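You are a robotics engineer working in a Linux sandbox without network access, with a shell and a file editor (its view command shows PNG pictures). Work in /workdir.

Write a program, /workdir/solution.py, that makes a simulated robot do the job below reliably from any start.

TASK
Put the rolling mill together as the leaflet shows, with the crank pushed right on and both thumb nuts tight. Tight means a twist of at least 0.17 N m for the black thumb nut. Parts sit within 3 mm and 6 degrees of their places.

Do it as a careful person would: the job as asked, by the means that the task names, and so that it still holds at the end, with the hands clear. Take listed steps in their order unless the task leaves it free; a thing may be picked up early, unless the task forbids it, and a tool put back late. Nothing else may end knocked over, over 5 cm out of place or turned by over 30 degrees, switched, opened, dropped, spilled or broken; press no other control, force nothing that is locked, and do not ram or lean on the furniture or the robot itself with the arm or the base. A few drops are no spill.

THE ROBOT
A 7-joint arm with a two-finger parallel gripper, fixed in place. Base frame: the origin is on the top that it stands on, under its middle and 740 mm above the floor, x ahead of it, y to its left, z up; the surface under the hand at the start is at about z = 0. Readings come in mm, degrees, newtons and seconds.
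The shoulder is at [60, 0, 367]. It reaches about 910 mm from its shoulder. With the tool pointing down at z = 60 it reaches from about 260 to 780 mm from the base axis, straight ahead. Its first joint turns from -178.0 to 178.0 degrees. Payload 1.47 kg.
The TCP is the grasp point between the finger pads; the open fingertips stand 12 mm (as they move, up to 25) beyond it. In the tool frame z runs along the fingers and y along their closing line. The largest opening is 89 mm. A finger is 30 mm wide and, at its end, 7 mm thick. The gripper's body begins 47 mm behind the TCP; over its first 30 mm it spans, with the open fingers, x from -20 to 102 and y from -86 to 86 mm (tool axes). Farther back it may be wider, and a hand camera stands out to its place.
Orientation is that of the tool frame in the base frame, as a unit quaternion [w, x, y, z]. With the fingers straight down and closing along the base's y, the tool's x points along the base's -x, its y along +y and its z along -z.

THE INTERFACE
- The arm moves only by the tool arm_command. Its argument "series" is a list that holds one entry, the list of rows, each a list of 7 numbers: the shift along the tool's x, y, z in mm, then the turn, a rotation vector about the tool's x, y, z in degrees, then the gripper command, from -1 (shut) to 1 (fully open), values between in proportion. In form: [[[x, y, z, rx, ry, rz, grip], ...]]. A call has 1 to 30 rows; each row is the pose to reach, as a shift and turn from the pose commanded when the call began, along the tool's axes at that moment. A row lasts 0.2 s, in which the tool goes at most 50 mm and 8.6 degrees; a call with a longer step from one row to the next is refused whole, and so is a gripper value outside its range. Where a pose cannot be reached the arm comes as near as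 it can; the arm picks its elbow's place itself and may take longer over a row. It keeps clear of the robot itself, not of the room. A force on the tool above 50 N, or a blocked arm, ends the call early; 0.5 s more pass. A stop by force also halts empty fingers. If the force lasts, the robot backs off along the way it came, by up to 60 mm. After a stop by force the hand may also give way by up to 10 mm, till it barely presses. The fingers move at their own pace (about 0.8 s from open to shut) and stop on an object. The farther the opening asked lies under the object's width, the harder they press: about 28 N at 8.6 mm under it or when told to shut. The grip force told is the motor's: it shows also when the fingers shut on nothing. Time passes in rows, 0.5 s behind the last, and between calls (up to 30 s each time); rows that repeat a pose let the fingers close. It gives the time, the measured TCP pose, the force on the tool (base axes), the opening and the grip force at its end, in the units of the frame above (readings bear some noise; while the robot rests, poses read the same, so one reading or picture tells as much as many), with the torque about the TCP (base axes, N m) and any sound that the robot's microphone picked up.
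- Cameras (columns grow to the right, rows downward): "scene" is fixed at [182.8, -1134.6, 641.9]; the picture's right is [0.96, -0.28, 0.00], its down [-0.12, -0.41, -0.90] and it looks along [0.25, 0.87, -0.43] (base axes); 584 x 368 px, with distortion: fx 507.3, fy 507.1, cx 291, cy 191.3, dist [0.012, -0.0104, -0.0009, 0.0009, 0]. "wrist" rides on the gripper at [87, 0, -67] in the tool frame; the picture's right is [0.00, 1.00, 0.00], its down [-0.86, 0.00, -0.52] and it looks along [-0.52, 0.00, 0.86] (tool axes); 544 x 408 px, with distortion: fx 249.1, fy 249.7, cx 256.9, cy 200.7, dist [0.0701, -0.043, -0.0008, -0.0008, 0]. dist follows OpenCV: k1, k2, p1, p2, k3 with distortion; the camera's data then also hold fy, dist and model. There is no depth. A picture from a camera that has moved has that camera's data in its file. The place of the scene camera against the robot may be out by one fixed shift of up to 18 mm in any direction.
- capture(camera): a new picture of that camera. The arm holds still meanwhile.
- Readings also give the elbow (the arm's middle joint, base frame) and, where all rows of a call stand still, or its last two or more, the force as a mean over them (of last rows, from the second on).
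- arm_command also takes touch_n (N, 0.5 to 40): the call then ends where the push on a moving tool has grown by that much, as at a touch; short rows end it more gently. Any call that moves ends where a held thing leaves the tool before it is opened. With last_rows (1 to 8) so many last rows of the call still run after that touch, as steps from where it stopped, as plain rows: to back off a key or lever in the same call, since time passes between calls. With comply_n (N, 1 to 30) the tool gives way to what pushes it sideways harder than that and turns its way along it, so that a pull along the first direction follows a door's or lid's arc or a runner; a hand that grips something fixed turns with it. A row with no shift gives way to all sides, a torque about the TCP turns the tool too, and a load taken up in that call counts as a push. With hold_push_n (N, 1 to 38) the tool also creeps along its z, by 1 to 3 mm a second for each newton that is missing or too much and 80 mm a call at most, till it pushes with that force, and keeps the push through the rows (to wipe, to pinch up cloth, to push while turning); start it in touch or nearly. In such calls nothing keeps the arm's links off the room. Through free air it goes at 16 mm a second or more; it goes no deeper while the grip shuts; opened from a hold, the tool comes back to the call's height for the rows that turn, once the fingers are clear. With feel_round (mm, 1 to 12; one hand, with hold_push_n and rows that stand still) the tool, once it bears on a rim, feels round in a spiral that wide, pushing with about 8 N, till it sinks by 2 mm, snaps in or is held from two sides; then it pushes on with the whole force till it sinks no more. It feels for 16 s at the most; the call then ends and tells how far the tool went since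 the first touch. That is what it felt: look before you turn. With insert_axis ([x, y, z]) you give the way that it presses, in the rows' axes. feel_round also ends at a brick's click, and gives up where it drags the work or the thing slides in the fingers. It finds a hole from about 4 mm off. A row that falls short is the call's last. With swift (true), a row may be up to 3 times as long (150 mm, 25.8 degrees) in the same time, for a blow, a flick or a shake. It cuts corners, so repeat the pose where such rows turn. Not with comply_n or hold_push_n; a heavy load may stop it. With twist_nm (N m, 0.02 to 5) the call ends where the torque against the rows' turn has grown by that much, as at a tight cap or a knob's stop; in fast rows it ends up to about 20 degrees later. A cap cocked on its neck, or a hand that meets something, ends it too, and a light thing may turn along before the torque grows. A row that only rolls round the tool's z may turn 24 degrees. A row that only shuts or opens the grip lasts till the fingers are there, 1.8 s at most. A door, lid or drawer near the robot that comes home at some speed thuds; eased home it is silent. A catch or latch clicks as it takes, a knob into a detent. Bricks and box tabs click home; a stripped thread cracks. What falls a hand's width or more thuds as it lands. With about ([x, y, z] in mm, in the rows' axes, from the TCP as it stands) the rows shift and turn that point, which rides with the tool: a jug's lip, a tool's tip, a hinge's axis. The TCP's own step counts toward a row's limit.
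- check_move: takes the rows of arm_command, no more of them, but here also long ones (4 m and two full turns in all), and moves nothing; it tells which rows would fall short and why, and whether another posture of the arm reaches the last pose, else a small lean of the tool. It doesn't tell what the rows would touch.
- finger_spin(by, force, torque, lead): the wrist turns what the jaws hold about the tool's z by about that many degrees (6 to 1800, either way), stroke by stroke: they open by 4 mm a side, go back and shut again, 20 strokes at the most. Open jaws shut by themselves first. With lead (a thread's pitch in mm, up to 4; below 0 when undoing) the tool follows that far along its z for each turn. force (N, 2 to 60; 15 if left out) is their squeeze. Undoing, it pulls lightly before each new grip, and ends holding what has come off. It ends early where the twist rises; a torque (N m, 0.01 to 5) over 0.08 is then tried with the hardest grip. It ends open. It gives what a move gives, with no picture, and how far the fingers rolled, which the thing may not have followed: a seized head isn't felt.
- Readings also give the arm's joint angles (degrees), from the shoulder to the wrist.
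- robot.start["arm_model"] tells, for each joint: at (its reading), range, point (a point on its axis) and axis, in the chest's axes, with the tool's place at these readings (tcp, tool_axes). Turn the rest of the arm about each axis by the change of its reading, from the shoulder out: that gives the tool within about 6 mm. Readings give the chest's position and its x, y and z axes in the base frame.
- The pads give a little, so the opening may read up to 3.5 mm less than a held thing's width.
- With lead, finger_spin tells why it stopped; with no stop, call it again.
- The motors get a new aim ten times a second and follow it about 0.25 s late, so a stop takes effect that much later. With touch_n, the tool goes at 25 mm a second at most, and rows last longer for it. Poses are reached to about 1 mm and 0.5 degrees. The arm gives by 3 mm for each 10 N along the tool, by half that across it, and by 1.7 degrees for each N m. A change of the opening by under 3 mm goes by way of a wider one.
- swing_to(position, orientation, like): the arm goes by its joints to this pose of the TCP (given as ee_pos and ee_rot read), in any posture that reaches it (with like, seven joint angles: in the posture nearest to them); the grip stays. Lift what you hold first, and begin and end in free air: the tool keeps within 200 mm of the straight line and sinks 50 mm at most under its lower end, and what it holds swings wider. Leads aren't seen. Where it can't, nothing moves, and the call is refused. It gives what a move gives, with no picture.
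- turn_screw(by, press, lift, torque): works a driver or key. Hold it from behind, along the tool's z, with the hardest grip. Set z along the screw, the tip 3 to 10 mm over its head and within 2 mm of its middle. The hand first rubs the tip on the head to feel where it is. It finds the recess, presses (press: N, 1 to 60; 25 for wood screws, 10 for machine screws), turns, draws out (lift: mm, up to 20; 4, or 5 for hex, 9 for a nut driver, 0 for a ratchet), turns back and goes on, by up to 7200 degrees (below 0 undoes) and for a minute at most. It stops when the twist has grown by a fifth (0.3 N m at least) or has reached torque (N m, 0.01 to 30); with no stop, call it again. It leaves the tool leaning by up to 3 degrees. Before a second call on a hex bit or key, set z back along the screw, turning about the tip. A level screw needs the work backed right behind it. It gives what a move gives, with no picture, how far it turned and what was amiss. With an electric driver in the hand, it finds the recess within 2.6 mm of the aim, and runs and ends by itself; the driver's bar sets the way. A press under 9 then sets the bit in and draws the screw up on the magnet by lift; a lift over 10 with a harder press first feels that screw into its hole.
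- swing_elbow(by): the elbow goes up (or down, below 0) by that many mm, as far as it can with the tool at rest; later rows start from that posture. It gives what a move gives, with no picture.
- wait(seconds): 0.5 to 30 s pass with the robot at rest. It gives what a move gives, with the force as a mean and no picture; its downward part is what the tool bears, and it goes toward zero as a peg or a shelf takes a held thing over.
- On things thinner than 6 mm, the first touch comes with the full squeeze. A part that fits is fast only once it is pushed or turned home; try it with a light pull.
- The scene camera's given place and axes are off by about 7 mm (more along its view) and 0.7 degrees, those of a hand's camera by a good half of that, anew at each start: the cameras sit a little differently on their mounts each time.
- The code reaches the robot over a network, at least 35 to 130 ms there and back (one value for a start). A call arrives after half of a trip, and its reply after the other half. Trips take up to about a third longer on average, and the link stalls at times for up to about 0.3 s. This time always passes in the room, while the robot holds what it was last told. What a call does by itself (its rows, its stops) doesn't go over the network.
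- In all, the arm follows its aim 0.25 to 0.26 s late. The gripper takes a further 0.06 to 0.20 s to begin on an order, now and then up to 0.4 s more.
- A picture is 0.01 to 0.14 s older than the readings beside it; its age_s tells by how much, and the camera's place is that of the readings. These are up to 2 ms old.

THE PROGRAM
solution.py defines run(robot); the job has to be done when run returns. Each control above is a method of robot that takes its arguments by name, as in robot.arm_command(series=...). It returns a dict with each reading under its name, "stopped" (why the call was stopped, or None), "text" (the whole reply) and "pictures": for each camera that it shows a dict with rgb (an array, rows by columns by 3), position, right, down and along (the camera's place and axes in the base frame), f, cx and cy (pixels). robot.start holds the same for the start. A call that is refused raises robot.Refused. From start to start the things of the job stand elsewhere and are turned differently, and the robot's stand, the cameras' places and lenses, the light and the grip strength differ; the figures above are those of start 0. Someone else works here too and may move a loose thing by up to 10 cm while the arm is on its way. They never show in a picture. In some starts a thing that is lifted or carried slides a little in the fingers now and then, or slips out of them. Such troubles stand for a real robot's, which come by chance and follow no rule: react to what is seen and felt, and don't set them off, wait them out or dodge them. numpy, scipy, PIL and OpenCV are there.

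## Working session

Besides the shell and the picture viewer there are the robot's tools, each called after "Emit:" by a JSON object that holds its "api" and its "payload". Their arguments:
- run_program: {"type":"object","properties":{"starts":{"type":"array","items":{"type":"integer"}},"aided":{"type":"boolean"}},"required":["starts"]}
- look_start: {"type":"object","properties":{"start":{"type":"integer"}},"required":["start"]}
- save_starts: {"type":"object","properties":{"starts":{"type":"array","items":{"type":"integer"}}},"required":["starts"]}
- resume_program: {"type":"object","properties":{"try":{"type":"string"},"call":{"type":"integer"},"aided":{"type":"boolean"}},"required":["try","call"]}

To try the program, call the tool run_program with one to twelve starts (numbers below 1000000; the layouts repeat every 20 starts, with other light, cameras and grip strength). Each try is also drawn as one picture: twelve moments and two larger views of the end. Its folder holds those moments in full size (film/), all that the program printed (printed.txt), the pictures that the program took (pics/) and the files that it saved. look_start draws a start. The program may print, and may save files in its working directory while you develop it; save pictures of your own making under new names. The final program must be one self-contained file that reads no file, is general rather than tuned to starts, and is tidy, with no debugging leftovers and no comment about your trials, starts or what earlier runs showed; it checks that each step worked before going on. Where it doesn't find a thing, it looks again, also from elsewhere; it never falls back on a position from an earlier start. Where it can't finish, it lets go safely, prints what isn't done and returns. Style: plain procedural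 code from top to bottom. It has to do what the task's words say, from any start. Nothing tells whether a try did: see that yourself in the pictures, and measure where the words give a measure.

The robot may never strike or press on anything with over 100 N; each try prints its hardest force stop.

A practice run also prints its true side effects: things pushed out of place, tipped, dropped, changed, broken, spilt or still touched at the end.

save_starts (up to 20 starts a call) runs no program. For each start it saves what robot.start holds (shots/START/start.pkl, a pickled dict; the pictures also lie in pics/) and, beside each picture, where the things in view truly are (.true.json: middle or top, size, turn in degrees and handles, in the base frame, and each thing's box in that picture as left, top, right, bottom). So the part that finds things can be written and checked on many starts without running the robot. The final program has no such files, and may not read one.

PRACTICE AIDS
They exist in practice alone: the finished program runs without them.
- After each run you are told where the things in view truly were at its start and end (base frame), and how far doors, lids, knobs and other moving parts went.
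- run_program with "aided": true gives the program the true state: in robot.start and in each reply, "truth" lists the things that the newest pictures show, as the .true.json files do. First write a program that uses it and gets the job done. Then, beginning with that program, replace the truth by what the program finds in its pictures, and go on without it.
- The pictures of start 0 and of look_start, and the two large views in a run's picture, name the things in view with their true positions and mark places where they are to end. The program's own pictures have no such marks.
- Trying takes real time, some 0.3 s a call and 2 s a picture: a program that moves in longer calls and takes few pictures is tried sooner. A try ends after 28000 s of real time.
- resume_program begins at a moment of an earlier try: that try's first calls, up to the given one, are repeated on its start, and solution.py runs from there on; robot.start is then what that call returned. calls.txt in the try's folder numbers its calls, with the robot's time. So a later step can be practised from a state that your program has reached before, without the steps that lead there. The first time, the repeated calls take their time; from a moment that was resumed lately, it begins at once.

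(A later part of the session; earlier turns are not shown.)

```bash
cd /workdir; cat src/i_job.py
```

```text
[ctx3 07:10] planner: batch sifting, self-collision filter in make_choice, release up to 20 deg short of a rest (short_of). MC nearly all OK.
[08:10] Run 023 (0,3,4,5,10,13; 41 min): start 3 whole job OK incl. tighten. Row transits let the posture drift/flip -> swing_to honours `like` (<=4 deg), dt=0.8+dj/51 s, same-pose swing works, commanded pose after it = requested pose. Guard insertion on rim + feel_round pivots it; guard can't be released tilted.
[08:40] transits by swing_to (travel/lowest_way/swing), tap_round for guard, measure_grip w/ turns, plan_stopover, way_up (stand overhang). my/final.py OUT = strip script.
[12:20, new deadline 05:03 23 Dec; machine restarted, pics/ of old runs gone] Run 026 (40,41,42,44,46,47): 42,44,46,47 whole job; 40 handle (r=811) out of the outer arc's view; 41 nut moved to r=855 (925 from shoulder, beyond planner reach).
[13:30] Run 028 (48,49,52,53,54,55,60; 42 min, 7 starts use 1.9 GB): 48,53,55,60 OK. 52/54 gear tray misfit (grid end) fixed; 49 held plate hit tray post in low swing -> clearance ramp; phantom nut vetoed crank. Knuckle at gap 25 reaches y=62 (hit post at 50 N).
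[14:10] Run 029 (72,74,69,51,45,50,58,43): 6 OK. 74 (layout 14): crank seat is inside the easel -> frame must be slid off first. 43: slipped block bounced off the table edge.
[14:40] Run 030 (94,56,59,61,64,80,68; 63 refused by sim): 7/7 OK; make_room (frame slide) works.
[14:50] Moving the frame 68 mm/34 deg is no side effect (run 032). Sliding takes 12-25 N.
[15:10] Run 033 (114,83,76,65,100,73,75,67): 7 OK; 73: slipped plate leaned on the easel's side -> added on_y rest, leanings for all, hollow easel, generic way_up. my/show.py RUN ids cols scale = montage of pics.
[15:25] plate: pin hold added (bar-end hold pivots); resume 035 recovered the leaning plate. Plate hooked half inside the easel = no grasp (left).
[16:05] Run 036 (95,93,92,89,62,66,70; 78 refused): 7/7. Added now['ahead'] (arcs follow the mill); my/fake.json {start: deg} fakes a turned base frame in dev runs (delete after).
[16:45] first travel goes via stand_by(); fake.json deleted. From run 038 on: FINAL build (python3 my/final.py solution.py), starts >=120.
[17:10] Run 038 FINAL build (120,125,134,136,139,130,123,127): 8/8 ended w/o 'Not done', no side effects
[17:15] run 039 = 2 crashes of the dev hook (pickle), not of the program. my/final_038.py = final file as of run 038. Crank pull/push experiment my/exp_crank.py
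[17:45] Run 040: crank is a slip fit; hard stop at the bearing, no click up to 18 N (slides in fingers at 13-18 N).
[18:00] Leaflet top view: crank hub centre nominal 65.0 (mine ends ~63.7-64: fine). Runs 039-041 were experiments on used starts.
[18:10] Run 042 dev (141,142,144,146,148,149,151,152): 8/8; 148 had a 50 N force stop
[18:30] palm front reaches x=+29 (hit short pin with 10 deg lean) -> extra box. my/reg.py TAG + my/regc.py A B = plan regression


# --------------------------------------------------------------- the steps

def make_step(kind, x, y, z, mouth):
    """A part's seat in the frame's axes, the way that leads clear of it, and how far out on that way it first meets its guide."""
    rise = 162 - z - MODELS[kind]["corners"][:, 2].min()
    way = [X * 36, X * 36 + Z * rise / 2, X * 36 + Z * rise] if kind == "crank" else [Z * rise * share for share in (0.25, 0.5, 1)]
    return dict(kind=kind, place=shift(x, y, z), way=way, mouth=mouth)


NUT_TRAVEL = 6
STEPS = [make_step("bearing", -40, 0, 50, 76), make_step("bearing", 40, 0, 50, 76), make_step("long roller", 0, 0, 66, 28),
         make_step("bearing", -40, 0, 81, 45), make_step("bearing", 40, 0, 81, 45), make_step("grooved roller", -0.5, 0, 97, 28),
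         make_step("pressure block", -40, 0, 112, 14), make_step("pressure block", 40, 0, 112, 14),
         make_step("guard", -62.9, 0, 12.2, 7), make_step("plate", 0, 0, 126, 22.4),
         make_step("nut", 40, 40, 136 + NUT_TRAVEL, 6.4), make_step("nut", -40, -40, 136 + NUT_TRAVEL, 6.4),
         make_step("gear", -40, 0, 136, 13.5), make_step("gear", 40, 0, 136, 13.5), make_step("handle", 0, 0, 136, 13.5),
         make_step("crank", 63.8, 0, 66, 28)]


def seat_of(step):
    return known("frame")["pose"] @ step["place"]


def way_of(step):
    return [known("frame")["pose"][:3, :3] @ shifted for shifted in step["way"]]


def seats(step, others, choice=None):
    return holds_at(step["kind"], like_poses(step["kind"], seat_of(step)), way_of(step), others, choice)


def sits(part, step, leeway=1):
    kind, pose, seat = part["kind"], part["pose"], seat_of(step)
    if kind in ROUND:
        angle = angle_between(pose[:3, :3] @ ROUND[kind], seat[:3, :3] @ ROUND[kind])
    else:
        angle = min(differ(pose, like)[1] for like in like_poses(kind, seat))
    log(f"  sits {(inverse(seat) @ pose)[:3, 3].round(1)} {angle:.1f}") if differ(pose, seat)[0] < 30 else 0  #dev
    return differ(pose, seat)[0] < 2.7 * leeway and angle < 5.5 * leeway


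def move_mill(change):
    for thing in things:
        if thing.get("seated"):
            thing["pose"] = change @ thing["pose"]


def sight_mill(picture, kind="frame"):
    """Follow the mill's small shifts by one of its big parts, if the picture shows enough of that."""
    anchor = known(kind)
    screens = screens_for(anchor)
    if outline(MODELS[kind], anchor["pose"], picture, 300, screens)[3] < 0.1:
        log("  mill out of view")  #dev
        return
    pose = refine(kind, anchor["pose"], [picture], ON_TABLE, (4, 2.5, 1.5, 1), screens, most=600)
    merit = agreement(kind, pose, [picture], screens, 0.15)
    log(f"  {kind} merit {merit:.2f} moved {(inverse(anchor['pose']) @ pose)[:2, 3].round(1)} {yaw_of(inverse(anchor['pose']) @ pose):.1f}")  #dev
    if merit < 0.33 or differ(pose, anchor["pose"])[0] > 6:
        known("frame")["sure"] = False
        raise Trouble("the mill isn't where it was")
    if differ(pose, anchor["pose"])[0] < 3.5:
        pose = refine(kind, anchor["pose"], [picture], np.array([0.3, 0.3, 0, 0, 0, 0.2]), (3, 2, 1.5, 1), screens, most=600)
        log(f"   firm {(inverse(anchor['pose']) @ pose)[:2, 3].round(1)} {yaw_of(inverse(anchor['pose']) @ pose):.1f}")  #dev
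    move_mill(pose @ inverse(anchor["pose"]))


def find_mill_again():
    frame = known("frame")
    views = views_of(centre_of(frame), 3, 340, 100)
    found = find_frame(views)
    starts = [frame["pose"]] + ([] if found is None else [found, found @ turn(Z * 180)])
    poses = [refine("frame", start, views, ON_TABLE, (5, 3, 2, 1.5, 1), most=600) for start in starts]
    merits = [agreement("frame", pose, views) - differ(pose, frame["pose"])[1] / 1500 for pose in poses]
    log("  mill again", np.round(merits, 2), [np.round(differ(pose, frame["pose"]), 1) for pose in poses])  #dev
    if max(merits) < 0.2:
        raise Trouble("the mill isn't to be seen")
    move_mill(poses[np.argmax(merits)] @ inverse(frame["pose"]))
    frame["sure"] = True


def clearance(kind, poses, others):
    return np.min([distances(MODELS[kind], np.array(poses), MODELS[t["kind"]], t["pose"]) for t in others], 0)


def crank_fits(pose, margin):
    """Whether the crank could be put on a mill that stood in a pose."""
    step, fixtures = STEPS[-1], [thing for thing in fixed_things() if thing["kind"] != "frame"]
    mill = [dict(kind="frame", pose=pose)] + [dict(kind=other["kind"], pose=pose @ other["place"]) for other in STEPS[:-1]]
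    seat, way = pose @ step["place"], [pose[:3, :3] @ shifted for shifted in step["way"]]
    return clearance("crank", [shift(*shifted) @ seat for shifted in way], fixtures).min() > margin and choose_grasp(
        holds_at("crank", [seat], way, fixtures + mill))


def plan_room():
    """A grasp on the bare frame, at its place and at a place close by where the crank has room; or None."""
    frame, middle = known("frame"), shift(*centre_of(known("frame")))
    moves = [turn(Z * heading) @ shift(far) @ turn(Z * (yaw - heading))
             for far in (30, 50, 65, 80) for yaw in (0, 15, -15, 30, -30, 45, -45) for heading in range(0, 360, 20)]
    tight = min(5, clearance("frame", [frame["pose"]], besides(frame))[0] - 1)
    for margin, move in itertools.product((18, 6), moves):
        way = [middle @ part_of(move, share) @ inverse(middle) @ frame["pose"] for share in (0.1, 0.3, 0.6, 1)]
        if np.all(clearance("frame", way, besides(frame)) > (tight, tight, tight, 8)) and crank_fits(way[-1], margin):
            holds = choose_grasp(*[holds_at("frame", [pose], [], besides(frame)) for pose in (frame["pose"], way[-1])])
            if holds:
                return holds


def make_room():
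    """Slide the bare frame a little way off if the crank could not be put on where it stands."""
    frame = known("frame")
    for _ in range(3):
        get_clear(STEPS[0])
        if crank_fits(frame["pose"], 0):
            return
        holds = plan_room()
        if not holds:
< truncated lines 173-232 >
...hoice"]))
        if first:
            return part, first[0], [first[1]["pose"]]
        aside["costs"][:, second[0]["column"]] = aside["guesses"][:, second[0]["column"]] = np.inf


def plan_aside(part, lift):
    """A plan that takes a part to a free spot, as upright as may be, or such that it can be set upright next; or None."""
    kind, pose = part["kind"], part["pose"]
    lying, rough = holds_at(kind, like_poses(kind, pose), lift, besides(part)), holds_at(kind, [pose], lift, besides(part), rough_grasps(part))
    better = [set_downs(part, resting_poses(part, short_of(kind, rest, pose))) for rest in MODELS[kind]["rests"] if rest[2, 2] > pose[2, 2] + 0.3]
    for goals in better:
        holds = choose_grasp(lying, goals)
        if holds:
            return part, holds[0], [holds[1]["pose"]]
    for table in (lying, rough):
        plan = next(filter(None, (plan_stopover(part, table, pose, goals) for goals in better)), None)
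        holds = plan or choose_grasp(table, set_downs(part, resting_poses(part, [pose]), table["choice"]))
        if holds:
            return plan or (part, holds[0], [holds[1]["pose"]])


def plan_move(part, step):
    """What to pick up, by which hold, and where to put it down if no one grasp takes the part to its seat."""
    kind, others, lift = part["kind"], besides(part), way_up(part)
    if distances(MODELS[kind], part["pose"][None], MODELS["frame"], known("frame")["pose"])[0] < 6 and centre_of(part)[2] > 30:
        lift = way_of(step) if differ(part["pose"], seat_of(step))[0] < step["mouth"] else [Z * 20, Z * 50, Z * (185 - centre_of(part)[2])]
    lying, seated = holds_at(kind, like_poses(kind, part["pose"]), lift, others), seats(step, others)
    direct = choose_grasp(lying, seated)
    cost = direct[0]["cost"] if direct else np.inf
    plan = cost > 7 and plan_stopover(part, lying, np.eye(4), seated, cost - 3)
    plan = plan or ((part, direct[0], []) if direct else plan_aside(part, lift))
    neighbours = [t for t in loose_things() if t is not part and differ(t["pose"], part["pose"])[0] < 130]
    for neighbour in sorted(neighbours, key=lambda t: differ(t["pose"], part["pose"])[0]):
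        plan = plan or plan_aside(neighbour, way_up(neighbour))
    if not plan:
        save("stuck")  #dev
        part["sure"] = False
        doubts.append(dict(part))
        raise Trouble("no way to grasp it")
    return plan


def tap_round(goal, mouth):
    """Set a part down lightly at one spot after the other round its aim, till it sinks in. How far short of the goal it ends."""
    for k in range(32):
        x, y = np.sqrt(k) * 0.5 * np.cos(2.4 * k), np.sqrt(k) * 0.3 * np.sin(2.4 * k)
        aim = shift(*known("frame")["pose"][:3, :2] @ (x, y)) @ goal
        through([shift(z=max(0, mouth + 4 - (now["aim"] - aim)[2, 3])) @ now["aim"], shift(z=mouth + 4) @ aim], 20)
        short = feel_toward(aim, Z, [mouth, 0], 3, 10)
        log(f"  tap {x:.1f} {y:.1f} {short:.1f}")  #dev
        if short < mouth - 3.5:
            break
    return short


def set_in(step, goal):
    """Take the held part by feel along its guide. How far short of the goal it ends."""
    outward = unit(way_of(step)[0])
    corner = [shift(*way_of(step)[0]) @ goal] * (step["kind"] == "crank")
    now["retreat"] = [*corner, now["aim"]]
    through([*corner, shift(*outward * (step["mouth"] + 4)) @ goal], 20)
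    if step["kind"] == "guard":
        return tap_round(goal, step["mouth"])
    base = now["force"]  #dev
    short = feel_toward(goal, outward, [step["mouth"], 0], 8, 10)
    log(f"  insert off {(inverse(seat_of(step)) @ (now['tool'] - goal))[:3, 3].round(1)} {bool(now['stopped'])} force {((now['force'] - base) @ seat_of(step)[:3, :3]).round(1)} gap {now['gap']}")  #dev
    for _ in range(3):
        if short > 2:
            follow([now["aim"]] * 2, hold_push_n=12, feel_round=3, insert_axis=(-outward @ now["aim"][:3, :3]).tolist())
            short = (now["tool"] - goal)[:3, 3] @ outward
            log("  feel:", now["stopped"], (inverse(seat_of(step)) @ (now['tool'] - goal))[:3, 3].round(1), ((now['force'] - base) @ seat_of(step)[:3, :3]).round(1), now["text"].count("heard") and now["text"].split("heard")[1])  #dev
            note("feel", snap())  #dev
    return short


def check_seat(part, step, felt_home):
    """Look whether a part that was let go sits; where it was felt to, a rougher agreement will do."""
    kind, seat, picture, screens = part["kind"], part["pose"], snap(), screens_for(part)
    note("after", picture)  #dev
    play = np.r_[1 + 4 * (step["way"][0] != 0), 3, 3, 3]
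    pose = refine(kind, seat, [picture], play, screens=screens, axes=seat_of(step)[:3, :3])
    merit = agreement(kind, pose, [picture], screens, 0.2)
    log(f"  after merit {merit:.2f} {felt_home}")  #dev
    part["sure"] = merit > (0.4 if felt_home else 0.55) and sits(dict(part, pose=pose), step)
    if not part["sure"]:
        found = examine(part) or hunt(kind, centre_of(part))
        if felt_home and (not found or sits(found, step, 2)):
            things[:] = besides(found) + [dict(part, sure=True)]


def insert(step, hold):
    """Bring the held part over its seat, set it in, and look whether it sits."""
    part, like = now["held"], inverse(seat_of(step)) @ hold["pose"]
    travel(shift(*hold["way"][-1]) @ hold["pose"] @ inverse(part["grip"]), hold["clear_posture"])
    picture = snap()
    note("hover", picture)  #dev
    if not measure_grip(picture):
        part["tries"] = np.inf
        raise Trouble("it doesn't sit in the fingers as it did")
    part["tries"] += 1
    sight_mill(picture, "plate" if step["kind"] in ("gear", "handle") else "frame")
    short = set_in(step, seat_of(step) @ like @ inverse(part["grip"]))
    if short > min(5, step["mouth"] - 3) or short < -7:
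        raise Trouble("it won't go in")
    thuds = now["thuds"]
    let_go(hold)
    part["pose"] = seat_of(step) @ like
    check_seat(part, step, -4 < short < 2 and thuds == now["thuds"])


def get_clear(step):
    """After a trouble: draw back, and look for what was dropped or moved."""
    part, place = now["held"], now["tool"][:3, 3]
    if part and abs(now["gap"] - part["gap"]) > 4:
        now["held"] = None
        set_fingers(0)
        part.update(gap=now["gap"], width=max(part["width"], round(now["gap"])), tries=np.inf)
        now["held"] = part if now["gap"] > 3 else None
    draw_back()
    if not known("frame")["sure"]:
        find_mill_again()
    if part and not now["held"]:
        hunt(step["kind"], place, [seat_of(step)])


def fit(step):
    """Get a part onto its seat, with new attempts where something goes wrong."""
    for _ in range(30):
        try:
            get_clear(step)
            if now["held"]:
                holds = now["held"]["tries"] < 2 and choose_grasp(seats(step, things, present_grasp()))
                if holds:
                    insert(step, holds[0])
                else:
                    put_down()
                continue
            part = locate(step)
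            if not part:
                break
            if sits(part, step):
                part["seated"] = True
                return part
            part, hold, aside = plan_move(part, step)
            log(f" {part['kind']} {'ROUGH ' * hold['rough']}aside={bool(aside)} cost {hold['cost']:.1f} lean {angle_between((hold['pose'] @ inverse(hold['grip']))[:3, 2], -Z):.0f} call {now['robot'].calls} t={now['clock']:.0f}")  #dev
            if not part["sure"]:
                examine(part)
                continue
            pick(part, hold)
            if aside:
                put_down(aside)
        except now["mishaps"] as trouble:
            print(f"{step['kind']}: {trouble}")
    raise Trouble(f"the {step['kind']} couldn't be fitted")


# The wrist is wound back beforehand, so that its strokes of half a turn stay clear of its stop.
SPIN_TWISTS = range(70, 131, 15)


def spin_nut(tool, loosen):
    """Come down round a nut and turn it till the twist is well over what is asked. True if it got there."""
    now["retreat"] = [now["aim"]]
    straight(tool @ shift(z=-20), pace=22)
    if feel_toward(tool, Z, [], 6, 0) > 2.5:
        raise Trouble("the fingers met something")
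    for by in [-240] * loosen + [1800] * 3:
        reply = reading(now["robot"].finger_spin(by=by, force=15, torque=0.26 if by > 0 else 0.4, lead=float(np.sign(by))))
        now.update(aim=now["tool"], opening=now["gap"])
        log("  spin", reply["clock"], (inverse(tool) @ now['tool'])[:3, 3].round(1), reply["fingers rolled"], reply["strokes"], reply["stopped"], now["text"].count("heard") and now["text"].split("heard")[1])  #dev
        if now["stopped"] and by > 0:
            break
    tight = "torque asked for" in (now["stopped"] or "")
    set_fingers(max(now["gap"], 36))
    now["retreat"] = [now["aim"] @ shift(z=-back) for back in (10, 22, 40, STAND_OFF)]
    draw_back()
    return tight


def tighten(nut, step):
    """Screw down a nut that has been set on its stud, and see that it bears on the plate."""
    spin, tight = one_grasp(shift(z=10.5) @ turn(X * 180) @ shift(z=4.5 - fingertip(25)), 25), False
    for _ in range(5):
        try:
            get_clear(step)
            outward = shift(*nut["pose"][:3, 3]) @ turn(Z * azimuth_of(nut["pose"][:3, 3]))
            holds = choose_grasp(holds_at("nut", [outward @ turn(Z * twist) for twist in SPIN_TWISTS], LIFT[:1], besides(nut), spin))
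            if not holds:
                break
            tool = holds[0]["pose"] @ inverse(holds[0]["grip"])
            travel(tool @ shift(z=-STAND_OFF), holds[0]["back_posture"], holds[0]["opening"])
            picture, screens, before = snap(), screens_for(nut), nut["pose"]
            note("nut", picture)  #dev
            sight_mill(picture)
            poses = [refine("nut", shift(z=-down) @ seat_of(step), [picture], np.r_[0, 0, 9, 0, 0, 0], screens=screens) for down in (0, 3, 6)]
            nut["pose"] = max(poses, key=lambda pose: agreement("nut", pose, [picture], screens))
            rise = (nut["pose"] - seat_of(step))[2, 3] + NUT_TRAVEL
            log(f"  nut rise {rise:.1f} merit {agreement('nut', nut['pose'], [picture], screens):.2f} tight {tight}")  #dev
            if tight and rise < 2.5:
                return
            tight = spin_nut(shift(*(nut["pose"] - before)[:3, 3]) @ tool, loosen=tight)
        except now["mishaps"] as trouble:
            print(f"nut: {trouble}")
    raise Trouble("a nut couldn't be tightened")


def take_stock(pictures):
    """Find the loose parts: first those that are plainly seen, then the rest between them."""
    for plainly in (True, False):
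        for part in find_parts(pictures, list(filter(lacking, WANTED)), centre_of(known("frame")), 560):
            kind, pose = part["kind"], part["pose"]
            part["sure"] = part["merit"] > 0.52 and rested(kind, pose) is not None and (pose[2, 2] > 0.9 or "roller" in kind)
            if lacking(kind) and (part["sure"] if plainly else part["merit"] > 0.33):
                things.append(part)


def stand_by():
    """Take the open hand high above the table and the arm into a plain posture."""
    pose = upright_tool(azimuth_of(now["tool"][:3, 3]), 400, 360, 0)
    travel(pose, posture_at(pose), FULL_OPENING)


def survey():
    """Find the frame, the easel, the trays and the parts, and the camera's true seat on the hand."""
    del things[1:]
    straight(shift(z=max(0, 370 - now["aim"][2, 3])) @ now["aim"])
    stand_by()
    pose = upright_tool(-35, 250, 350, 0)
    travel(pose, posture_at(pose))
    pictures = [snap()]
    now["white"] = white_of(pictures)
    for arc in ARCS:
        pictures += sweep(*arc)
        pose = find_frame(pictures)
        if pose is not None:
            break
    else:
        raise Trouble("the frame isn't to be found")
    frame = dict(kind="frame", pose=pose, seated=True, sure=True)
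    off_side = azimuth_of(centre_of(frame)) - np.clip(azimuth_of(centre_of(frame)), 0, 60)
    if abs(off_side - now["ahead"]) > 12:
        now["ahead"] = off_side
        pictures += sweep(*ARCS[0])
    frame["pose"] = refine("frame", pose, best_views(pictures, centre_of(frame), 8), ON_TABLE, (4, 3, 2, 1.5), calibrate=True)
    things.append(frame)
    things.append(find_easel(pictures))
    pictures += views_of(centre_of(frame), 4, 260, 85)
    views = best_views(pictures, centre_of(frame), 10)
    pose = max([frame["pose"], frame["pose"] @ turn(Z * 180)], key=lambda pose: agreement("frame", pose, views))
    frame["pose"] = refine("frame", pose, views, ON_TABLE, (4, 3, 2, 1.5, 1, 1), calibrate=True, most=600)
    log(f"frame {frame['pose'][:2, 3].round(1)} {yaw_of(frame['pose']):.1f} merit {agreement('frame', frame['pose'], views):.2f} easel {things[2]['merit']:.2f} mount {now['mount'][:3, 3].round(1)} {turn_of(now['mount']).round(2)} white {now['white'].round(2)}")  #dev
    if agreement("frame", frame["pose"], views) < 0.3:
        raise Trouble("the frame isn't clearly seen")
    places = list(plain_oblongs(pictures, 276, 250, 2))
    for place in sorted(places, key=lambda place: differ(place, now["tool"])[0]):
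        pictures += views_of(place[:3, 3], 2, 330, 100)
    things.extend(find_trays(pictures, places))
    pickle.dump(dict(pictures=slim(pictures), things=slim(things), mount=now["mount"], white=now["white"]), open("survey.pkl", "wb"))  #dev
    take_stock(pictures)
    log("found", " ".join(f"{t['kind'][:4]} {t['merit']:.2f}{'' if t.get('sure', 1) else '?'}" for t in things[2:]))  #dev


def withdraw():
    """Put down what is still held, and raise the hand clear of everything."""
    if now["held"] and now["gap"] < 3:
        now["held"] = None
    draw_back()
    if now["held"]:
        put_down()
    stand_by()


def insist(action):
    """Carry an action out, in up to three goes. True if it got done."""
    for _ in range(3):
        try:
            action()
            return True
        except now["mishaps"] as trouble:
            print(trouble)
    return False


def run(robot):
    first = dev_begin(robot)  #dev
    if first is None:  #dev
        first = 0 if insist(survey) else None  #dev
    left = STEPS[first:] if first is not None else list(STEPS)  #dev
    #final begin(robot)
    #final left = list(STEPS)
    try:
        if first is None:  #dev
        #final if not insist(survey):
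            raise Trouble("the table couldn't be made out")
        if first == 0:  #dev
            insist(make_room)  #dev
        #final insist(make_room)
        while left:
            save(16 - len(left))  #dev
            part = fit(left[0])
            if part["kind"] == "nut" and os.path.exists("/workdir/my/nospin"): left.pop(0); continue  #dev
            if part["kind"] == "nut":
                tighten(part, left[0])
            left.pop(0)
    except Trouble as trouble:
        print(f"Not done: {', '.join(step['kind'] for step in left)} ({trouble})")
    insist(withdraw)
    save("end")  #dev
```

```bash
cd /workdir; sed -n 215,250p runs/043_start155/log.txt | cut -c1-240; echo ------; grep -h -A8 "^ handle aside=False" runs/04[23]_*/log.txt | grep -E "grip|sits|after|insert" | cut -c1-200 | head -90
```

```text
  insert off [ 0.9  0.2 -0.3] True force [ 0.  -0.2  2.4] gap 46.5
  after merit 0.66 True
  sits [ 0.3 -0.1  0.9] 0.4
  sits [-0.  0.  0.] 0.0
  look 3 handle [753.  25.  27.] [('', 0.62, [753.0, 25.0, 26.0], 0)]
 handle aside=False cost 0.5 lean 0 call 433 t=1016
  confirm flat=True merit 0.65 moved 0.5 [0.5 0.4] tilt 0
  grasp off [-1.1 -1.  -0.2] gap 14.9 of 15 force [0.15 0.11 0.03]
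  closed 0.55 [-0.2  0.1 -0. ] 0.1
  grip 0.37 drop 0  
  plate merit 0.69 moved [-0.1 -0.3] 0.0
   firm [-0.1 -0.2] -0.0
  insert off [-0.8  0.3  0.5] True force [ 0.1 -0.6  1.9] gap 14.9
  after merit 0.58 True
  sits [-0.1 -0.2  0.5] 3.9
  sits [-0.  0.  0.] 0.0
 crank aside=True cost 2.4 lean 20 call 450 t=1043
  confirm flat=True merit 0.69 moved 0.9 [0.9 2. ] tilt 0
  grasp off [-0.8 -0.  -0.2] gap 21.4 of 22 force [-0.04 -0.24 -0.1 ]
  closed 0.55 [-0.7  0.   0. ] 0.1
  grip 0.60 drop 0  
  put down short -0.4 True force [-0.2  0.3  0.2] tilt 0
  look 3 crank [ 367. -223.   37.] [('', 0.66, [368.0, -223.0, 37.0], 0), ('', 0.47, [344.0, -210.0, 38.0], 5)]
 crank aside=False cost 2.1 lean 20 call 471 t=1076
  confirm flat=True merit 0.69 moved 0.4 [0.4 0.5] tilt 0
  grasp off [ 0.2 -0.6 -0.4] gap 21.9 of 22 force [ 0.04 -0.01  0.01]
  closed 0.36 [-0.6  0.6  0. ] 0.0
!! crank: it slipped in the fingers or out of them
  look 6 crank [526. -16.  25.] [('', 0.57, [507.0, -137.0, 10.0], 90), ('', 0.38, [534.0, -134.0, 9.0], 88), ('', 0.33, [526.0, 105.0, 69.0], 16)]
  look 3 crank [ 507. -137.   10.] [('', 0.59, [507.0, -137.0, 10.0], 86)]
 crank aside=True cost 10.8 lean 46 call 495 t=1125
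  confirm flat=False merit 0.62 moved 0.2 [0.1 0.4] tilt 86
  grasp off [-0.5 -0.2  0.6] gap 24.0 of 25 force [-0.03 -0.27  0.  ]
  closed 0.70 [0.1 0.4 0. ] 0.0
  grip 0.58 drop 0  
  put down short 0.6 True force [ 0.4  0.5 -0.4] tilt 0
------
  grip 0.63 drop 0  
  insert off [-0.6  0.8 -0.2] True force [-1.3 -1.6  0.5] gap 14.9
  after merit 0.73 True
  grip 0.42 drop 0  
  insert off [ 0.  -0.2  0.2] True force [-1.1  0.1  1.4] gap 14.7
  after merit 0.61 True
  grip 0.68 drop 0  
  insert off [-0.2 -0.3  0.5] True force [-1.  -0.9  0.9] gap 57.8
  after merit 0.64 True
  grip 0.54 drop 0  
  insert off [ 0.2  0.1 -0.1] True force [ 0.3 -0.2  2.1] gap 14.9
  grip 0.45 drop 0  
  insert off [0.7 0.4 0. ] True force [ 1.7 -2.   2.3] gap 14.7
  after merit 0.66 True
  grip 0.44 drop 0  
  insert off [-0.1 -0.  -0.3] True force [-0.4 -0.1  2.4] gap 15.0
  after merit 0.66 True
  grip 0.53 drop 0  
  insert off [ 0.3  0.7 -0.3] True force [ 0.9 -3.9  0.5] gap 14.6
  grip 0.57 drop 0  
  insert off [0.3 0.3 0.9] True force [ 0.4 -0.5  2.1] gap 57.7
  after merit 0.79 True
  grip 0.63 drop 0  
  insert off [ 0.6 -0.6 -0.2] True force [-0.1  0.2  2.5] gap 14.6
  after merit 0.66 True
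  grip 0.52 drop 0  
  insert off [-0.1 -0.7 -0.1] True force [-1.3 -0.2  1.4] gap 14.6
  after merit 0.77 True
  grip 0.61 drop 0  
  insert off [-0.2 -0.2 -0.2] True force [ 0.1 -1.3  3.1] gap 14.8
  after merit 0.77 True
  grip 0.62 drop 0  
  insert off [0.3 0.2 0. ] True force [0.7 0.7 1.4] gap 14.7
  after merit 0.69 True
  grip 0.66 drop 0  
  insert off [-0.5 -0.2 -0.2] True force [1.2 0.1 1.5] gap 14.9
  after merit 0.73 True
  grip 0.37 drop 0  
  insert off [-0.8  0.3  0.5] True force [ 0.1 -0.6  1.9] gap 14.9
  after merit 0.58 True
  grip 0.66 drop 0  
  insert off [-0.1  0.1  0.1] True force [ 0.1 -0.1  2.1] gap 14.9
  after merit 0.76 True
  grip 0.63 drop 0  
  insert off [ 0.3  0.3 -2. ] True force [-0.4  0.1  0.4] gap 57.9
  after merit 0.82 True
```

```bash
cd /workdir; cat src/h_work.py; grep -n "HOLDS" -A32 src/g_plan.py | head -80
```

```text
# ---------------------------------------------------------------- handling

LIFT = [Z * 20, Z * 60]
TOP_HEAVY = ("guard", "crank")


def besides(part):
    return [thing for thing in things if thing is not part]


def screens_for(part):
    held = [dict(kind=now["held"]["kind"], pose=now["tool"] @ now["held"]["grip"])] if now["held"] else []
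    return [t for t in besides(part) if t["kind"] != "roller tray" or "roller" in part["kind"]] + held


def feel_toward(goal, outward, marks, force, beyond=5):
    """Move along a line to just beyond the goal, slowly at the marked distances from it, till the tool
    meets something. How far short of the goal it ends."""
    places, place = [], (now["aim"] - goal)[:3, 3] @ outward
    while place > -beyond:
        ahead = [mark + 2.5 for mark in marks if mark - 3 < place] or [place]
        place = max(place - 45, min(place - 1.7, max(ahead)), -beyond)
        places.append(shift(*outward * place) @ goal)
    free = follow(places, touch_n=force)
    short = (now["tool"] - goal)[:3, 3] @ outward
    if not free:
        now["aim"] = shift(*outward * short) @ goal
    return short


def set_fingers(opening):
    follow([now["aim"]], opening)


def rested(kind, pose):
    """The pose put flat on what lies under it, if it nearly is; else None."""
    model = MODELS[kind]
    middle = carry(pose, model["middle"])
    for rest in model["rests"]:
        up = pose[:3, :3] @ rest[2, :3]
        if kind in ROUND:
            along, rise = pose[:3, :3] @ ROUND[kind], rest[2, :3] @ ROUND[kind]
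            up = rise * along + np.sqrt(max(0, 1 - rise ** 2)) * unit(Z - along[2] * along)
        flat = shift(*middle) @ turn(unit(np.cross(up, Z)) * angle_between(up, Z)) @ shift(*-middle) @ pose
        drops = floors_for(kind, middle) - carry(flat, model["corners"])[:, 2].min()
        flat = shift(z=min(drops, key=abs)) @ flat
        if np.abs(carry(flat, model["corners"]) - carry(pose, model["corners"]))[:, 2].max() < 2.4 and up[2] > 0:
            return flat


def adopt(kind, place, views, reach, closely, hints):
    """Take the likeliest part of a kind that the views show near a place into the known things, with any others plainly seen there."""
    near = [t for t in loose_things() if np.abs(centre_of(t) - place).max() < reach and best_views(views, centre_of(t), 1, besides(t))]
    stale = [t for t in near if not t["sure"] or agreement(t["kind"], t["pose"], views, besides(t)) < 0.25]
    for thing in stale:
        things[:] = besides(thing)
    found = find_parts(views, [other for other in WANTED if other == kind or lacking(other)], place, reach, closely, hints)
    log("  look", closely, kind, place.round(), [(t["kind"][:4] * (t["kind"] != kind), round(float(t["merit"]), 2), centre_of(t).round().tolist(), round(angle_between(t["pose"][:3, 2], Z))) for t in found[:3]])  #dev
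    part = max((t for t in found if t["kind"] == kind and t["merit"] > 0.35), default=None,
               key=lambda part: part["merit"] - np.linalg.norm((centre_of(part) - place)[:2]) / 700)
    things.extend(t for t in found if t is part or t["merit"] > 0.6 and np.linalg.norm((centre_of(t) - centre_of(known("frame")))[:2]) > 90)
    things.extend(dict(t, sure=False) for t in stale if lacking(t["kind"]) and not overlap(t, loose_things()))
    log("   stale", [(t["kind"], centre_of(t).round().tolist()) for t in stale]) if stale else 0  #dev
    return part


def examine(part):
    """Look from two sides at where a part was thought to be, and put what is found there in its stead."""
    kind, place = part["kind"], centre_of(part)
    part["looks"] = part.get("looks", 0) + 1
    if part["looks"] > 3:
        things[:] = besides(part)
    views = views_of(place, 2, 150 + 1.2 * MODELS[kind]["radius"], 70)
    things[:] = besides(part)
    note("examine", views[0]); note("examine2", views[1])  #dev
    new = adopt(kind, place, views, 120, 3, [part["pose"]])
    if new:
        new.update(handled=part.get("handled"), examined=True, sure=np.linalg.norm(centre_of(new) - place) < (45 if new["merit"] > 0.5 else 15))
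    else:
        doubts.append(dict(part))
    return new


def hunt(kind, place, hints=()):
    """Look from all sides round a place for a part that was dropped or moved there."""
    place = np.r_[place[:2], 25]
    views = views_of(place, 4, 290, 85)
    for view in views: note("hunt", view)  #dev
    part = adopt(kind, place, views, 240, 6, hints)
    if part:
        part["handled"] = True
    return part


def confirm(part, picture):
    """Sharpen a part's pose with a new picture from near by."""
    kind, screens = part["kind"], screens_for(part)
    flat = rested(kind, part["pose"])
    pose = refine(kind, part["pose"] if flat is None else flat, [picture], ON_TABLE, (5, 3, 2, 1.5, 1), screens)
    distance = differ(pose, part["pose"])[0]
    if flat is None:
        pose = refine(kind, pose, [picture] + part["views"], LOOSE, (2, 1.5, 1, 1), screens)
    merit = agreement(kind, pose, [picture], screens, 0.4)
    log(f"  confirm flat={flat is not None} merit {merit:.2f} moved {distance:.1f} {np.round(differ(pose, part['pose']), 1)} tilt {angle_between(pose[:3, 2], Z):.0f}")  #dev
    if merit < max(0.3, (0.42 if part.get("examined") else 0.47) - mistrust(part)) or distance > 5:
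        if merit > 0.2:
            doubts.append(dict(part))
        raise Trouble("it doesn't lie as it seemed to")
    part["pose"] = pose


def fit_in_hand(picture, pose, play):
    """How well, and in which pose, the held part fits a picture."""
    MODELS["fingers"] = make_model(finger_solids(now["gap"] + 1)[::2], spacing=9)
    kind, tool = now["held"]["kind"], now["tool"]
    views, screens = [dict(picture, free=np.ones_like(picture["free"]))], [dict(kind="fingers", pose=tool)]
    pose = refine(kind, pose, views, np.array(play), (4, 2.5, 1.5, 1, 1), screens, axes=tool[:3, :3], most=400)
    return agreement(kind, pose, views, screens, 0.3), pose


def measure_grip(picture):
    """Read from a picture how the part sits between the fingers, where it may have slid down or turned. True if that is clear."""
    part, pads = now["held"], now["tool"] @ shift(z=fingertip(now["gap"]) - 8)
    before = now["tool"] @ part["grip"]
    fits = [fit_in_hand(picture, shift(z=-drop) @ before, (0.15, 1, 0, 0, 0.2, 0)) for drop in range(11 if part["tries"] < np.inf else 25)]
    drop = np.argmax([merit - (0.04 + 0.006 * k) * (k > 0) for k, (merit, _) in enumerate(fits)])
    merit, pose = fits[drop]
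    log(f"  grip {merit:.2f} drop {drop}", np.round([f[0] for f in fits], 2) if drop else "", "SLID" * int(drop > 0))  #dev
    turns = [pads @ turn(Y * angle * a) @ inverse(pads) for angle in (4, 11, 20, 30, 42, 55, 70) for a in BOTH]
    better, turned = max((fit_in_hand(picture, change @ before, (3, 1, 3, 0, 8, 0)) for change in turns), key=lambda fit: fit[0])
    if better > merit + 0.12 and differ(turned, pose)[1] > 2.5:
        log(f"  TURNED {better:.2f} {differ(turned, pose)[1]:.0f}")  #dev
        part.update(grip=inverse(now["tool"]) @ turned, tries=np.inf)
        raise Trouble("it has turned in the fingers")
    part["grip"] = inverse(now["tool"]) @ pose
    return merit > min(0.33, 0.8 * part["merit"])


def reach_for(part, hold):
    """Bring the open fingers round a part, after a last look at it. The tool's pose for the grasp."""
    like = inverse(part["pose"]) @ hold["pose"]
    travel(hold["pose"] @ inverse(hold["grip"]) @ shift(z=-STAND_OFF), hold["back_posture"], hold["opening"])
    part["sure"], now["retreat"] = False, [now["aim"]]
    picture = snap()
    note("before", picture)  #dev
    confirm(part, picture)
    tool = part["pose"] @ like @ inverse(hold["grip"])
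    straight(tool @ shift(z=-24), pace=22)
    if feel_toward(tool, -tool[:3, 2], [], 6, 0) > 3:
        balk(tool, "the fingers met something")
    return tool


def pick(part, hold):
    """Grasp a part and lift it clear."""
    tool = reach_for(part, hold)
    set_fingers(0)
    log(f"  grasp off {(inverse(tool) @ now['tool'])[:3, 3].round(1)} gap {now['gap']} of {hold['width']} force {now['force']}")  #dev
    if now["gap"] < 4 or not hold["rough"] and not -4.5 < now["gap"] - hold["width"] < 2.5:
        set_fingers(hold["opening"])
        doubts.append(dict(part))
        balk(tool, "the grasp missed")
    picture = snap()
    miss = (inverse(now["tool"]) @ tool)[:3, 3]
    things[:] = besides(part)
    part.update(grip=shift(miss[0], 0, miss[2]) @ hold["grip"], gap=now["gap"], width=hold["width"], handled=True, views=[],
                tries=np.inf if hold["rough"] else 0)
    now.update(held=part, retreat=[shift(*step) @ tool for step in hold["way"]])
    note("closed", picture)  #dev
    merit, pose = fit_in_hand(picture, now["tool"] @ part["grip"], (1, 1.5, 0, 0, 0.3, 0))
    log(f"  closed {merit:.2f} {((carry(pose, MODELS[part['kind']]['middle']) - carry(now['tool'] @ part['grip'], MODELS[part['kind']]['middle'])) @ now['tool'][:3, :3]).round(1)} {differ(pose, now['tool'] @ part['grip'])[1]:.1f}")  #dev
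    part.update(grip=inverse(now["tool"]) @ pose, merit=merit)
    draw_back()


def draw_back():
    """Leave a tight place by the way that was noted on coming in."""
    through(now["retreat"], 20)
    now["retreat"] = []


def let_go(hold):
    """Open the fingers and draw them back."""
    part = now["held"]
    part["pose"] = now["tool"] @ part["grip"]
    things.append(part)
    now.update(held=None, retreat=[now["aim"] @ shift(z=-back) for back in (10, 22, 40, STAND_OFF)])
    set_fingers(hold["opening"])
    draw_back()


def present_grasp():
    return one_grasp(inverse(now["held"]["grip"]), now["held"]["width"])


def put_down(poses=()):
    """Set the held part down in one of the poses, or else wherever it can rest."""
    part = now["held"]
    rests = MODELS[part["kind"]]["rests"] + [now["tool"] @ part["grip"]]
    holds = poses and choose_grasp(set_downs(part, poses, present_grasp()))
    holds = holds or choose_grasp(set_downs(part, resting_poses(part, rests), present_grasp()))
    if not holds:
        raise Trouble("no place to put it down")
    travel(shift(*LIFT[-1]) @ holds[0]["pose"] @ inverse(part["grip"]), holds[0]["clear_posture"])
    picture = snap()
    note("aside", picture)  #dev
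    if not measure_grip(picture):
        part["tries"] = np.inf
    tool, now["retreat"] = holds[0]["pose"] @ inverse(part["grip"]), [now["aim"]]
    straight(shift(z=25) @ tool, pace=25)
    short = feel_toward(tool, Z, [10, 5, 0], 4, 8)
    log(f"  put down short {short:.1f} {bool(now['stopped'])} force {now['force']} tilt {angle_between(holds[0]['pose'][:3, 2], Z):.0f}")  #dev
    let_go(holds[0])
    flat = rested(part["kind"], part["pose"])
    part.update(sure=flat is not None and flat[2, 2] > 0.99 and part["tries"] == 0 and part["kind"] not in TOP_HEAVY, merit=1, examined=False)


def free_spots(part, count):
    """Level places on the table or a tray, in easy reach and far from all other things."""
    trays = [t for t in things if "tray" in t["kind"]]
    outline_points = np.vstack([carry(t["pose"], MODELS[t["kind"]]["corners"]) for t in trays + [known("frame")]])
    hull = ConvexHull(outline_points[:, :2]).equations
    spots = np.array([upright_tool(now["ahead"] + azimuth, radius, 4, 0)[:3, 3]
                      for azimuth in range(-90, 91, 3) for radius in range(300, 601, 20)])
    on_tray = np.max([inside(t, spots) for t in trays], 0) > 0
    rim = np.min([np.abs((np.abs(carry(inverse(t["pose"]), spots)[:, :2]) - MODELS[t["kind"]]["half"][:2]).max(1)) for t in trays], 0)
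    rim = np.where(on_tray, rim, np.minimum(rim, -(spots[:, :2] @ hull[:, :2].T + hull[:, 2]).max(1)))
    clear = np.full(len(spots), 130.0)
    for thing in besides(part):
        skin = carry(thing["pose"], MODELS[thing["kind"]]["skin"])
        skin = skin[skin[:, 2] > 9]
        if len(skin):
            clear = np.minimum(clear, np.where(inside(thing, spots + 10 * Z) > 0, 0, KDTree(skin[:, :2]).query(spots[:, :2])[0]))
    merits = np.minimum(clear, rim - MODELS[part["kind"]]["half"][:2].max() + 95) - np.abs(np.linalg.norm((spots - now["shoulder"])[:, :2], axis=1) - 430) / 5
    merits[rim < 25] = -np.inf
    chosen = []
    for _ in range(count):
        best = merits.argmax()
        chosen.append(np.r_[spots[best, :2], 8 * on_tray[best]])
        merits[np.linalg.norm(spots - spots[best], axis=1) < 70] = -np.inf
    return chosen


def resting_poses(part, attitudes):
    """Poses of a part on free spots, in each of the attitudes and turned every way."""
    model = MODELS[part["kind"]]
    return [shift(*spot) @ turn(Z * yaw) @ shift(*-carry(rest, model["middle"])[:2], -carry(rest, model["corners"])[:, 2].min()) @ rest
            for spot in free_spots(part, 2) for rest in attitudes for yaw in range(0, 360, 30)]


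def set_downs(part, poses, choice=None):
    """The table of grasps for setting a part down in one of the poses; upright is liked best."""
    table = holds_at(part["kind"], poses, LIFT, besides(part), choice, fall=0 if part["kind"] in TOP_HEAVY else 12)
    for name in ("costs", "guesses"):
        table[name] += [angle_between(pose[:3, 2], Z) / 3 for pose in poses]
    return table
6:HOLDS = {
7-    "frame": [((40 * a, 32 * b, z), X, 16, z / 60) for a in BOTH for b in BOTH for z in (85, 110)],
8-    "bearing": [((0, 0, 22), X, 24, 0), ((0, 0, 12), X, 24, 1), ((0, 0, 16), Y, 34, 2)] + [((6 * a, 0, 21), Y, 34, 2.5) for a in BOTH],
9-    "pressure block": [((0, 0, 7), X, 24, 0), ((0, 0, 7), Y, 34, 2), ((0, 0, 6), Z, 12, 3)],
10-    "long roller": [((-4, 0, 0), Y, 30, 0)],
11-    "grooved roller": [((-7, 0, 0), Y, 30, 0)],
12-    "guard": [((-1, 0, 87), Y, 44, 0), ((-1, 0, 98), Y, 44, 0.7), ((0, 0, 90), X, 19, 2), ((0, 0, 14), Y, 44, 3)],
13-    "plate": [((0, 0, 6), Y, 36, 0), ((40, 35, 6), X, 22, 6), ((40, -35, 6), X, 22, 6)]
14-    + [((0, 0, 17), carry(turn(Z * a), X), 8, 2) for a in range(0, 180, 30)],
15-    "nut": [((0, 0, 10.5), Y, 25, 0), ((0, 0, 8), Y, 25, 1.5), ((0, 0, 7.5), Z, 15, 3)],
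16-    "gear": [((0, 0, 6.5), Y, 48, 0)],
17-    "handle": [((0, 0, 30), Y, 15, 0), ((0, 0, 46), X, 56, 2)] + [((0, 0, 6.5), carry(turn(Z * a), X), 33, 2) for a in range(0, 180, 30)],
18-    "crank": [((0, 0, 0), X, 25, 2), ((22, 0, -39.7), Z, 14, 3)] + [((3, 0, 0), carry(turn(X * a), Y), 22, 0) for a in range(-36, 37, 18)],
19-}
20-# Where that middle lies on the pads: how far from their end, how far aside, and how much less it is liked.
21-PAD_SPOTS = [(11, 0, 0), (7, 0, 0.4), (4, 0, 1)] + [(deep, aside * a, cost) for a in BOTH for deep, aside, cost in
22-                                                     ((6, 6, 0.9), (3, 7, 1.7), (4.5, 10, 1.9), (3, 12, 3.4))]
23-ROUND = {"long roller": X, "grooved roller": X, "nut": Z, "gear": Z}
24-
25-
26-def make_choice(kind, tools, widths, costs, rough=False):
27-    """A choice of grasps: the tool's poses in a part's own axes, the widths held and the costs; only those where the hand fits round it."""
28-    tools, widths, costs = np.array(tools), np.array(widths), np.array(costs, float)
29-    fits = np.isfinite(costs)
30-    for width in set(widths):
31-        fits[widths == width] &= distances(hand_model(width + 3), tools[widths == width], MODELS[kind], np.eye(4), 3) > 0.5
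32-    return dict(tools=tools[fits], widths=widths[fits], costs=costs[fits], rough=rough)
33-
34-
35-@functools.cache
36-def grasps(kind):
37-    tools, widths, costs = [], [], []
38:    for (middle, closing, width, cost), side, (deep, aside, more) in itertools.product(HOLDS[kind], BOTH, PAD_SPOTS):
39-        square = shift(*middle)
40-        ahead = X if closing[2] else -Z
41-        square[:3, :3] = np.transpose([np.cross(closing * side, ahead), closing * side, ahead])
42-        for angle in np.arange(0, 360, 10):
43-            tools.append(square @ turn(Y * angle) @ shift(aside, 0, deep - fingertip(width)))
44-            widths.append(width)
45-            costs.append(cost + more)
46-    return make_choice(kind, tools, widths, costs)
47-
48-
49-def one_grasp(tool, width):
50-    return dict(tools=tool[None], widths=np.array([width]), costs=np.zeros(1), rough=False)
51-
52-
53-def rough_grasps(part):
54-    """Grasps that pinch a part from any side as it lies, for when none of its faces can be met squarely."""
55:    skin, middles = carry(part["pose"], MODELS[part["kind"]]["skin"]), {hold[0] for hold in HOLDS[part["kind"]]}
56-    tools, widths, costs = [], [], []
57-    for middle, yaw, lean in itertools.product(middles, range(0, 360, 15), range(-60, 61, 15)):
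58-        square = shift(*carry(part["pose"], middle)) @ turn(Z * yaw) @ turn(Y * (180 + lean))
59-        for deep, aside, cost in PAD_SPOTS:
60-            points = carry(inverse(square), skin) - (aside, 0, deep)
61-            points = points[(np.abs(points[:, 0]) < 15) & (np.abs(points[:, 2] + 19) < 19)]
62-            low, high = (points[:, 1].min(), points[:, 1].max()) if len(points) else (0, 0)
63-            if 8 < high - low < 70:
64-                skew = angle_between(points[points[:, 1] > high - 1.5].mean(0) - points[points[:, 1] < low + 1.5].mean(0), Y)
65-                tools.append(inverse(part["pose"]) @ square @ shift(aside, (low + high) / 2, deep - fingertip(high - low)))
66-                widths.append(round(high - low))
67-                costs.append(cost + (skew / 12) ** 2 if skew < 40 else np.inf)
68-    return make_choice(part["kind"], tools, widths, costs, rough=True)
69-
70-
71-def like_poses(kind, pose):
72-    """The poses in which a part looks and works the same."""
73-    step = 10 if "roller" in kind else MODELS[kind]["period"] or 10
74-    return [pose @ turn(ROUND.get(kind, Z) * angle) for angle in range(0, 360, step)]
75-
76-
77-def holds_at(kind, poses, way, others, choice=None, fall=0):
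78-    """The table of a choice of grasps (rows) on a part at any of the poses (columns), with a first guess at their costs.
79-    The way lists the shifts that take the part clear of its place. Fall is how far above it the part may be let go."""
80-    choice = choice or grasps(kind)
81-    given = len(choice["tools"]) == 1
82-    tools = np.array(poses)[None] @ choice["tools"][:, None]
83-    along, places = tools[..., :3, 2], tools[..., :3, 3]
84-    lean = np.degrees(np.arccos(np.clip(-along[..., 2], -1, 1)))
85-    wrist = places - 247 * along - now["shoulder"]
```

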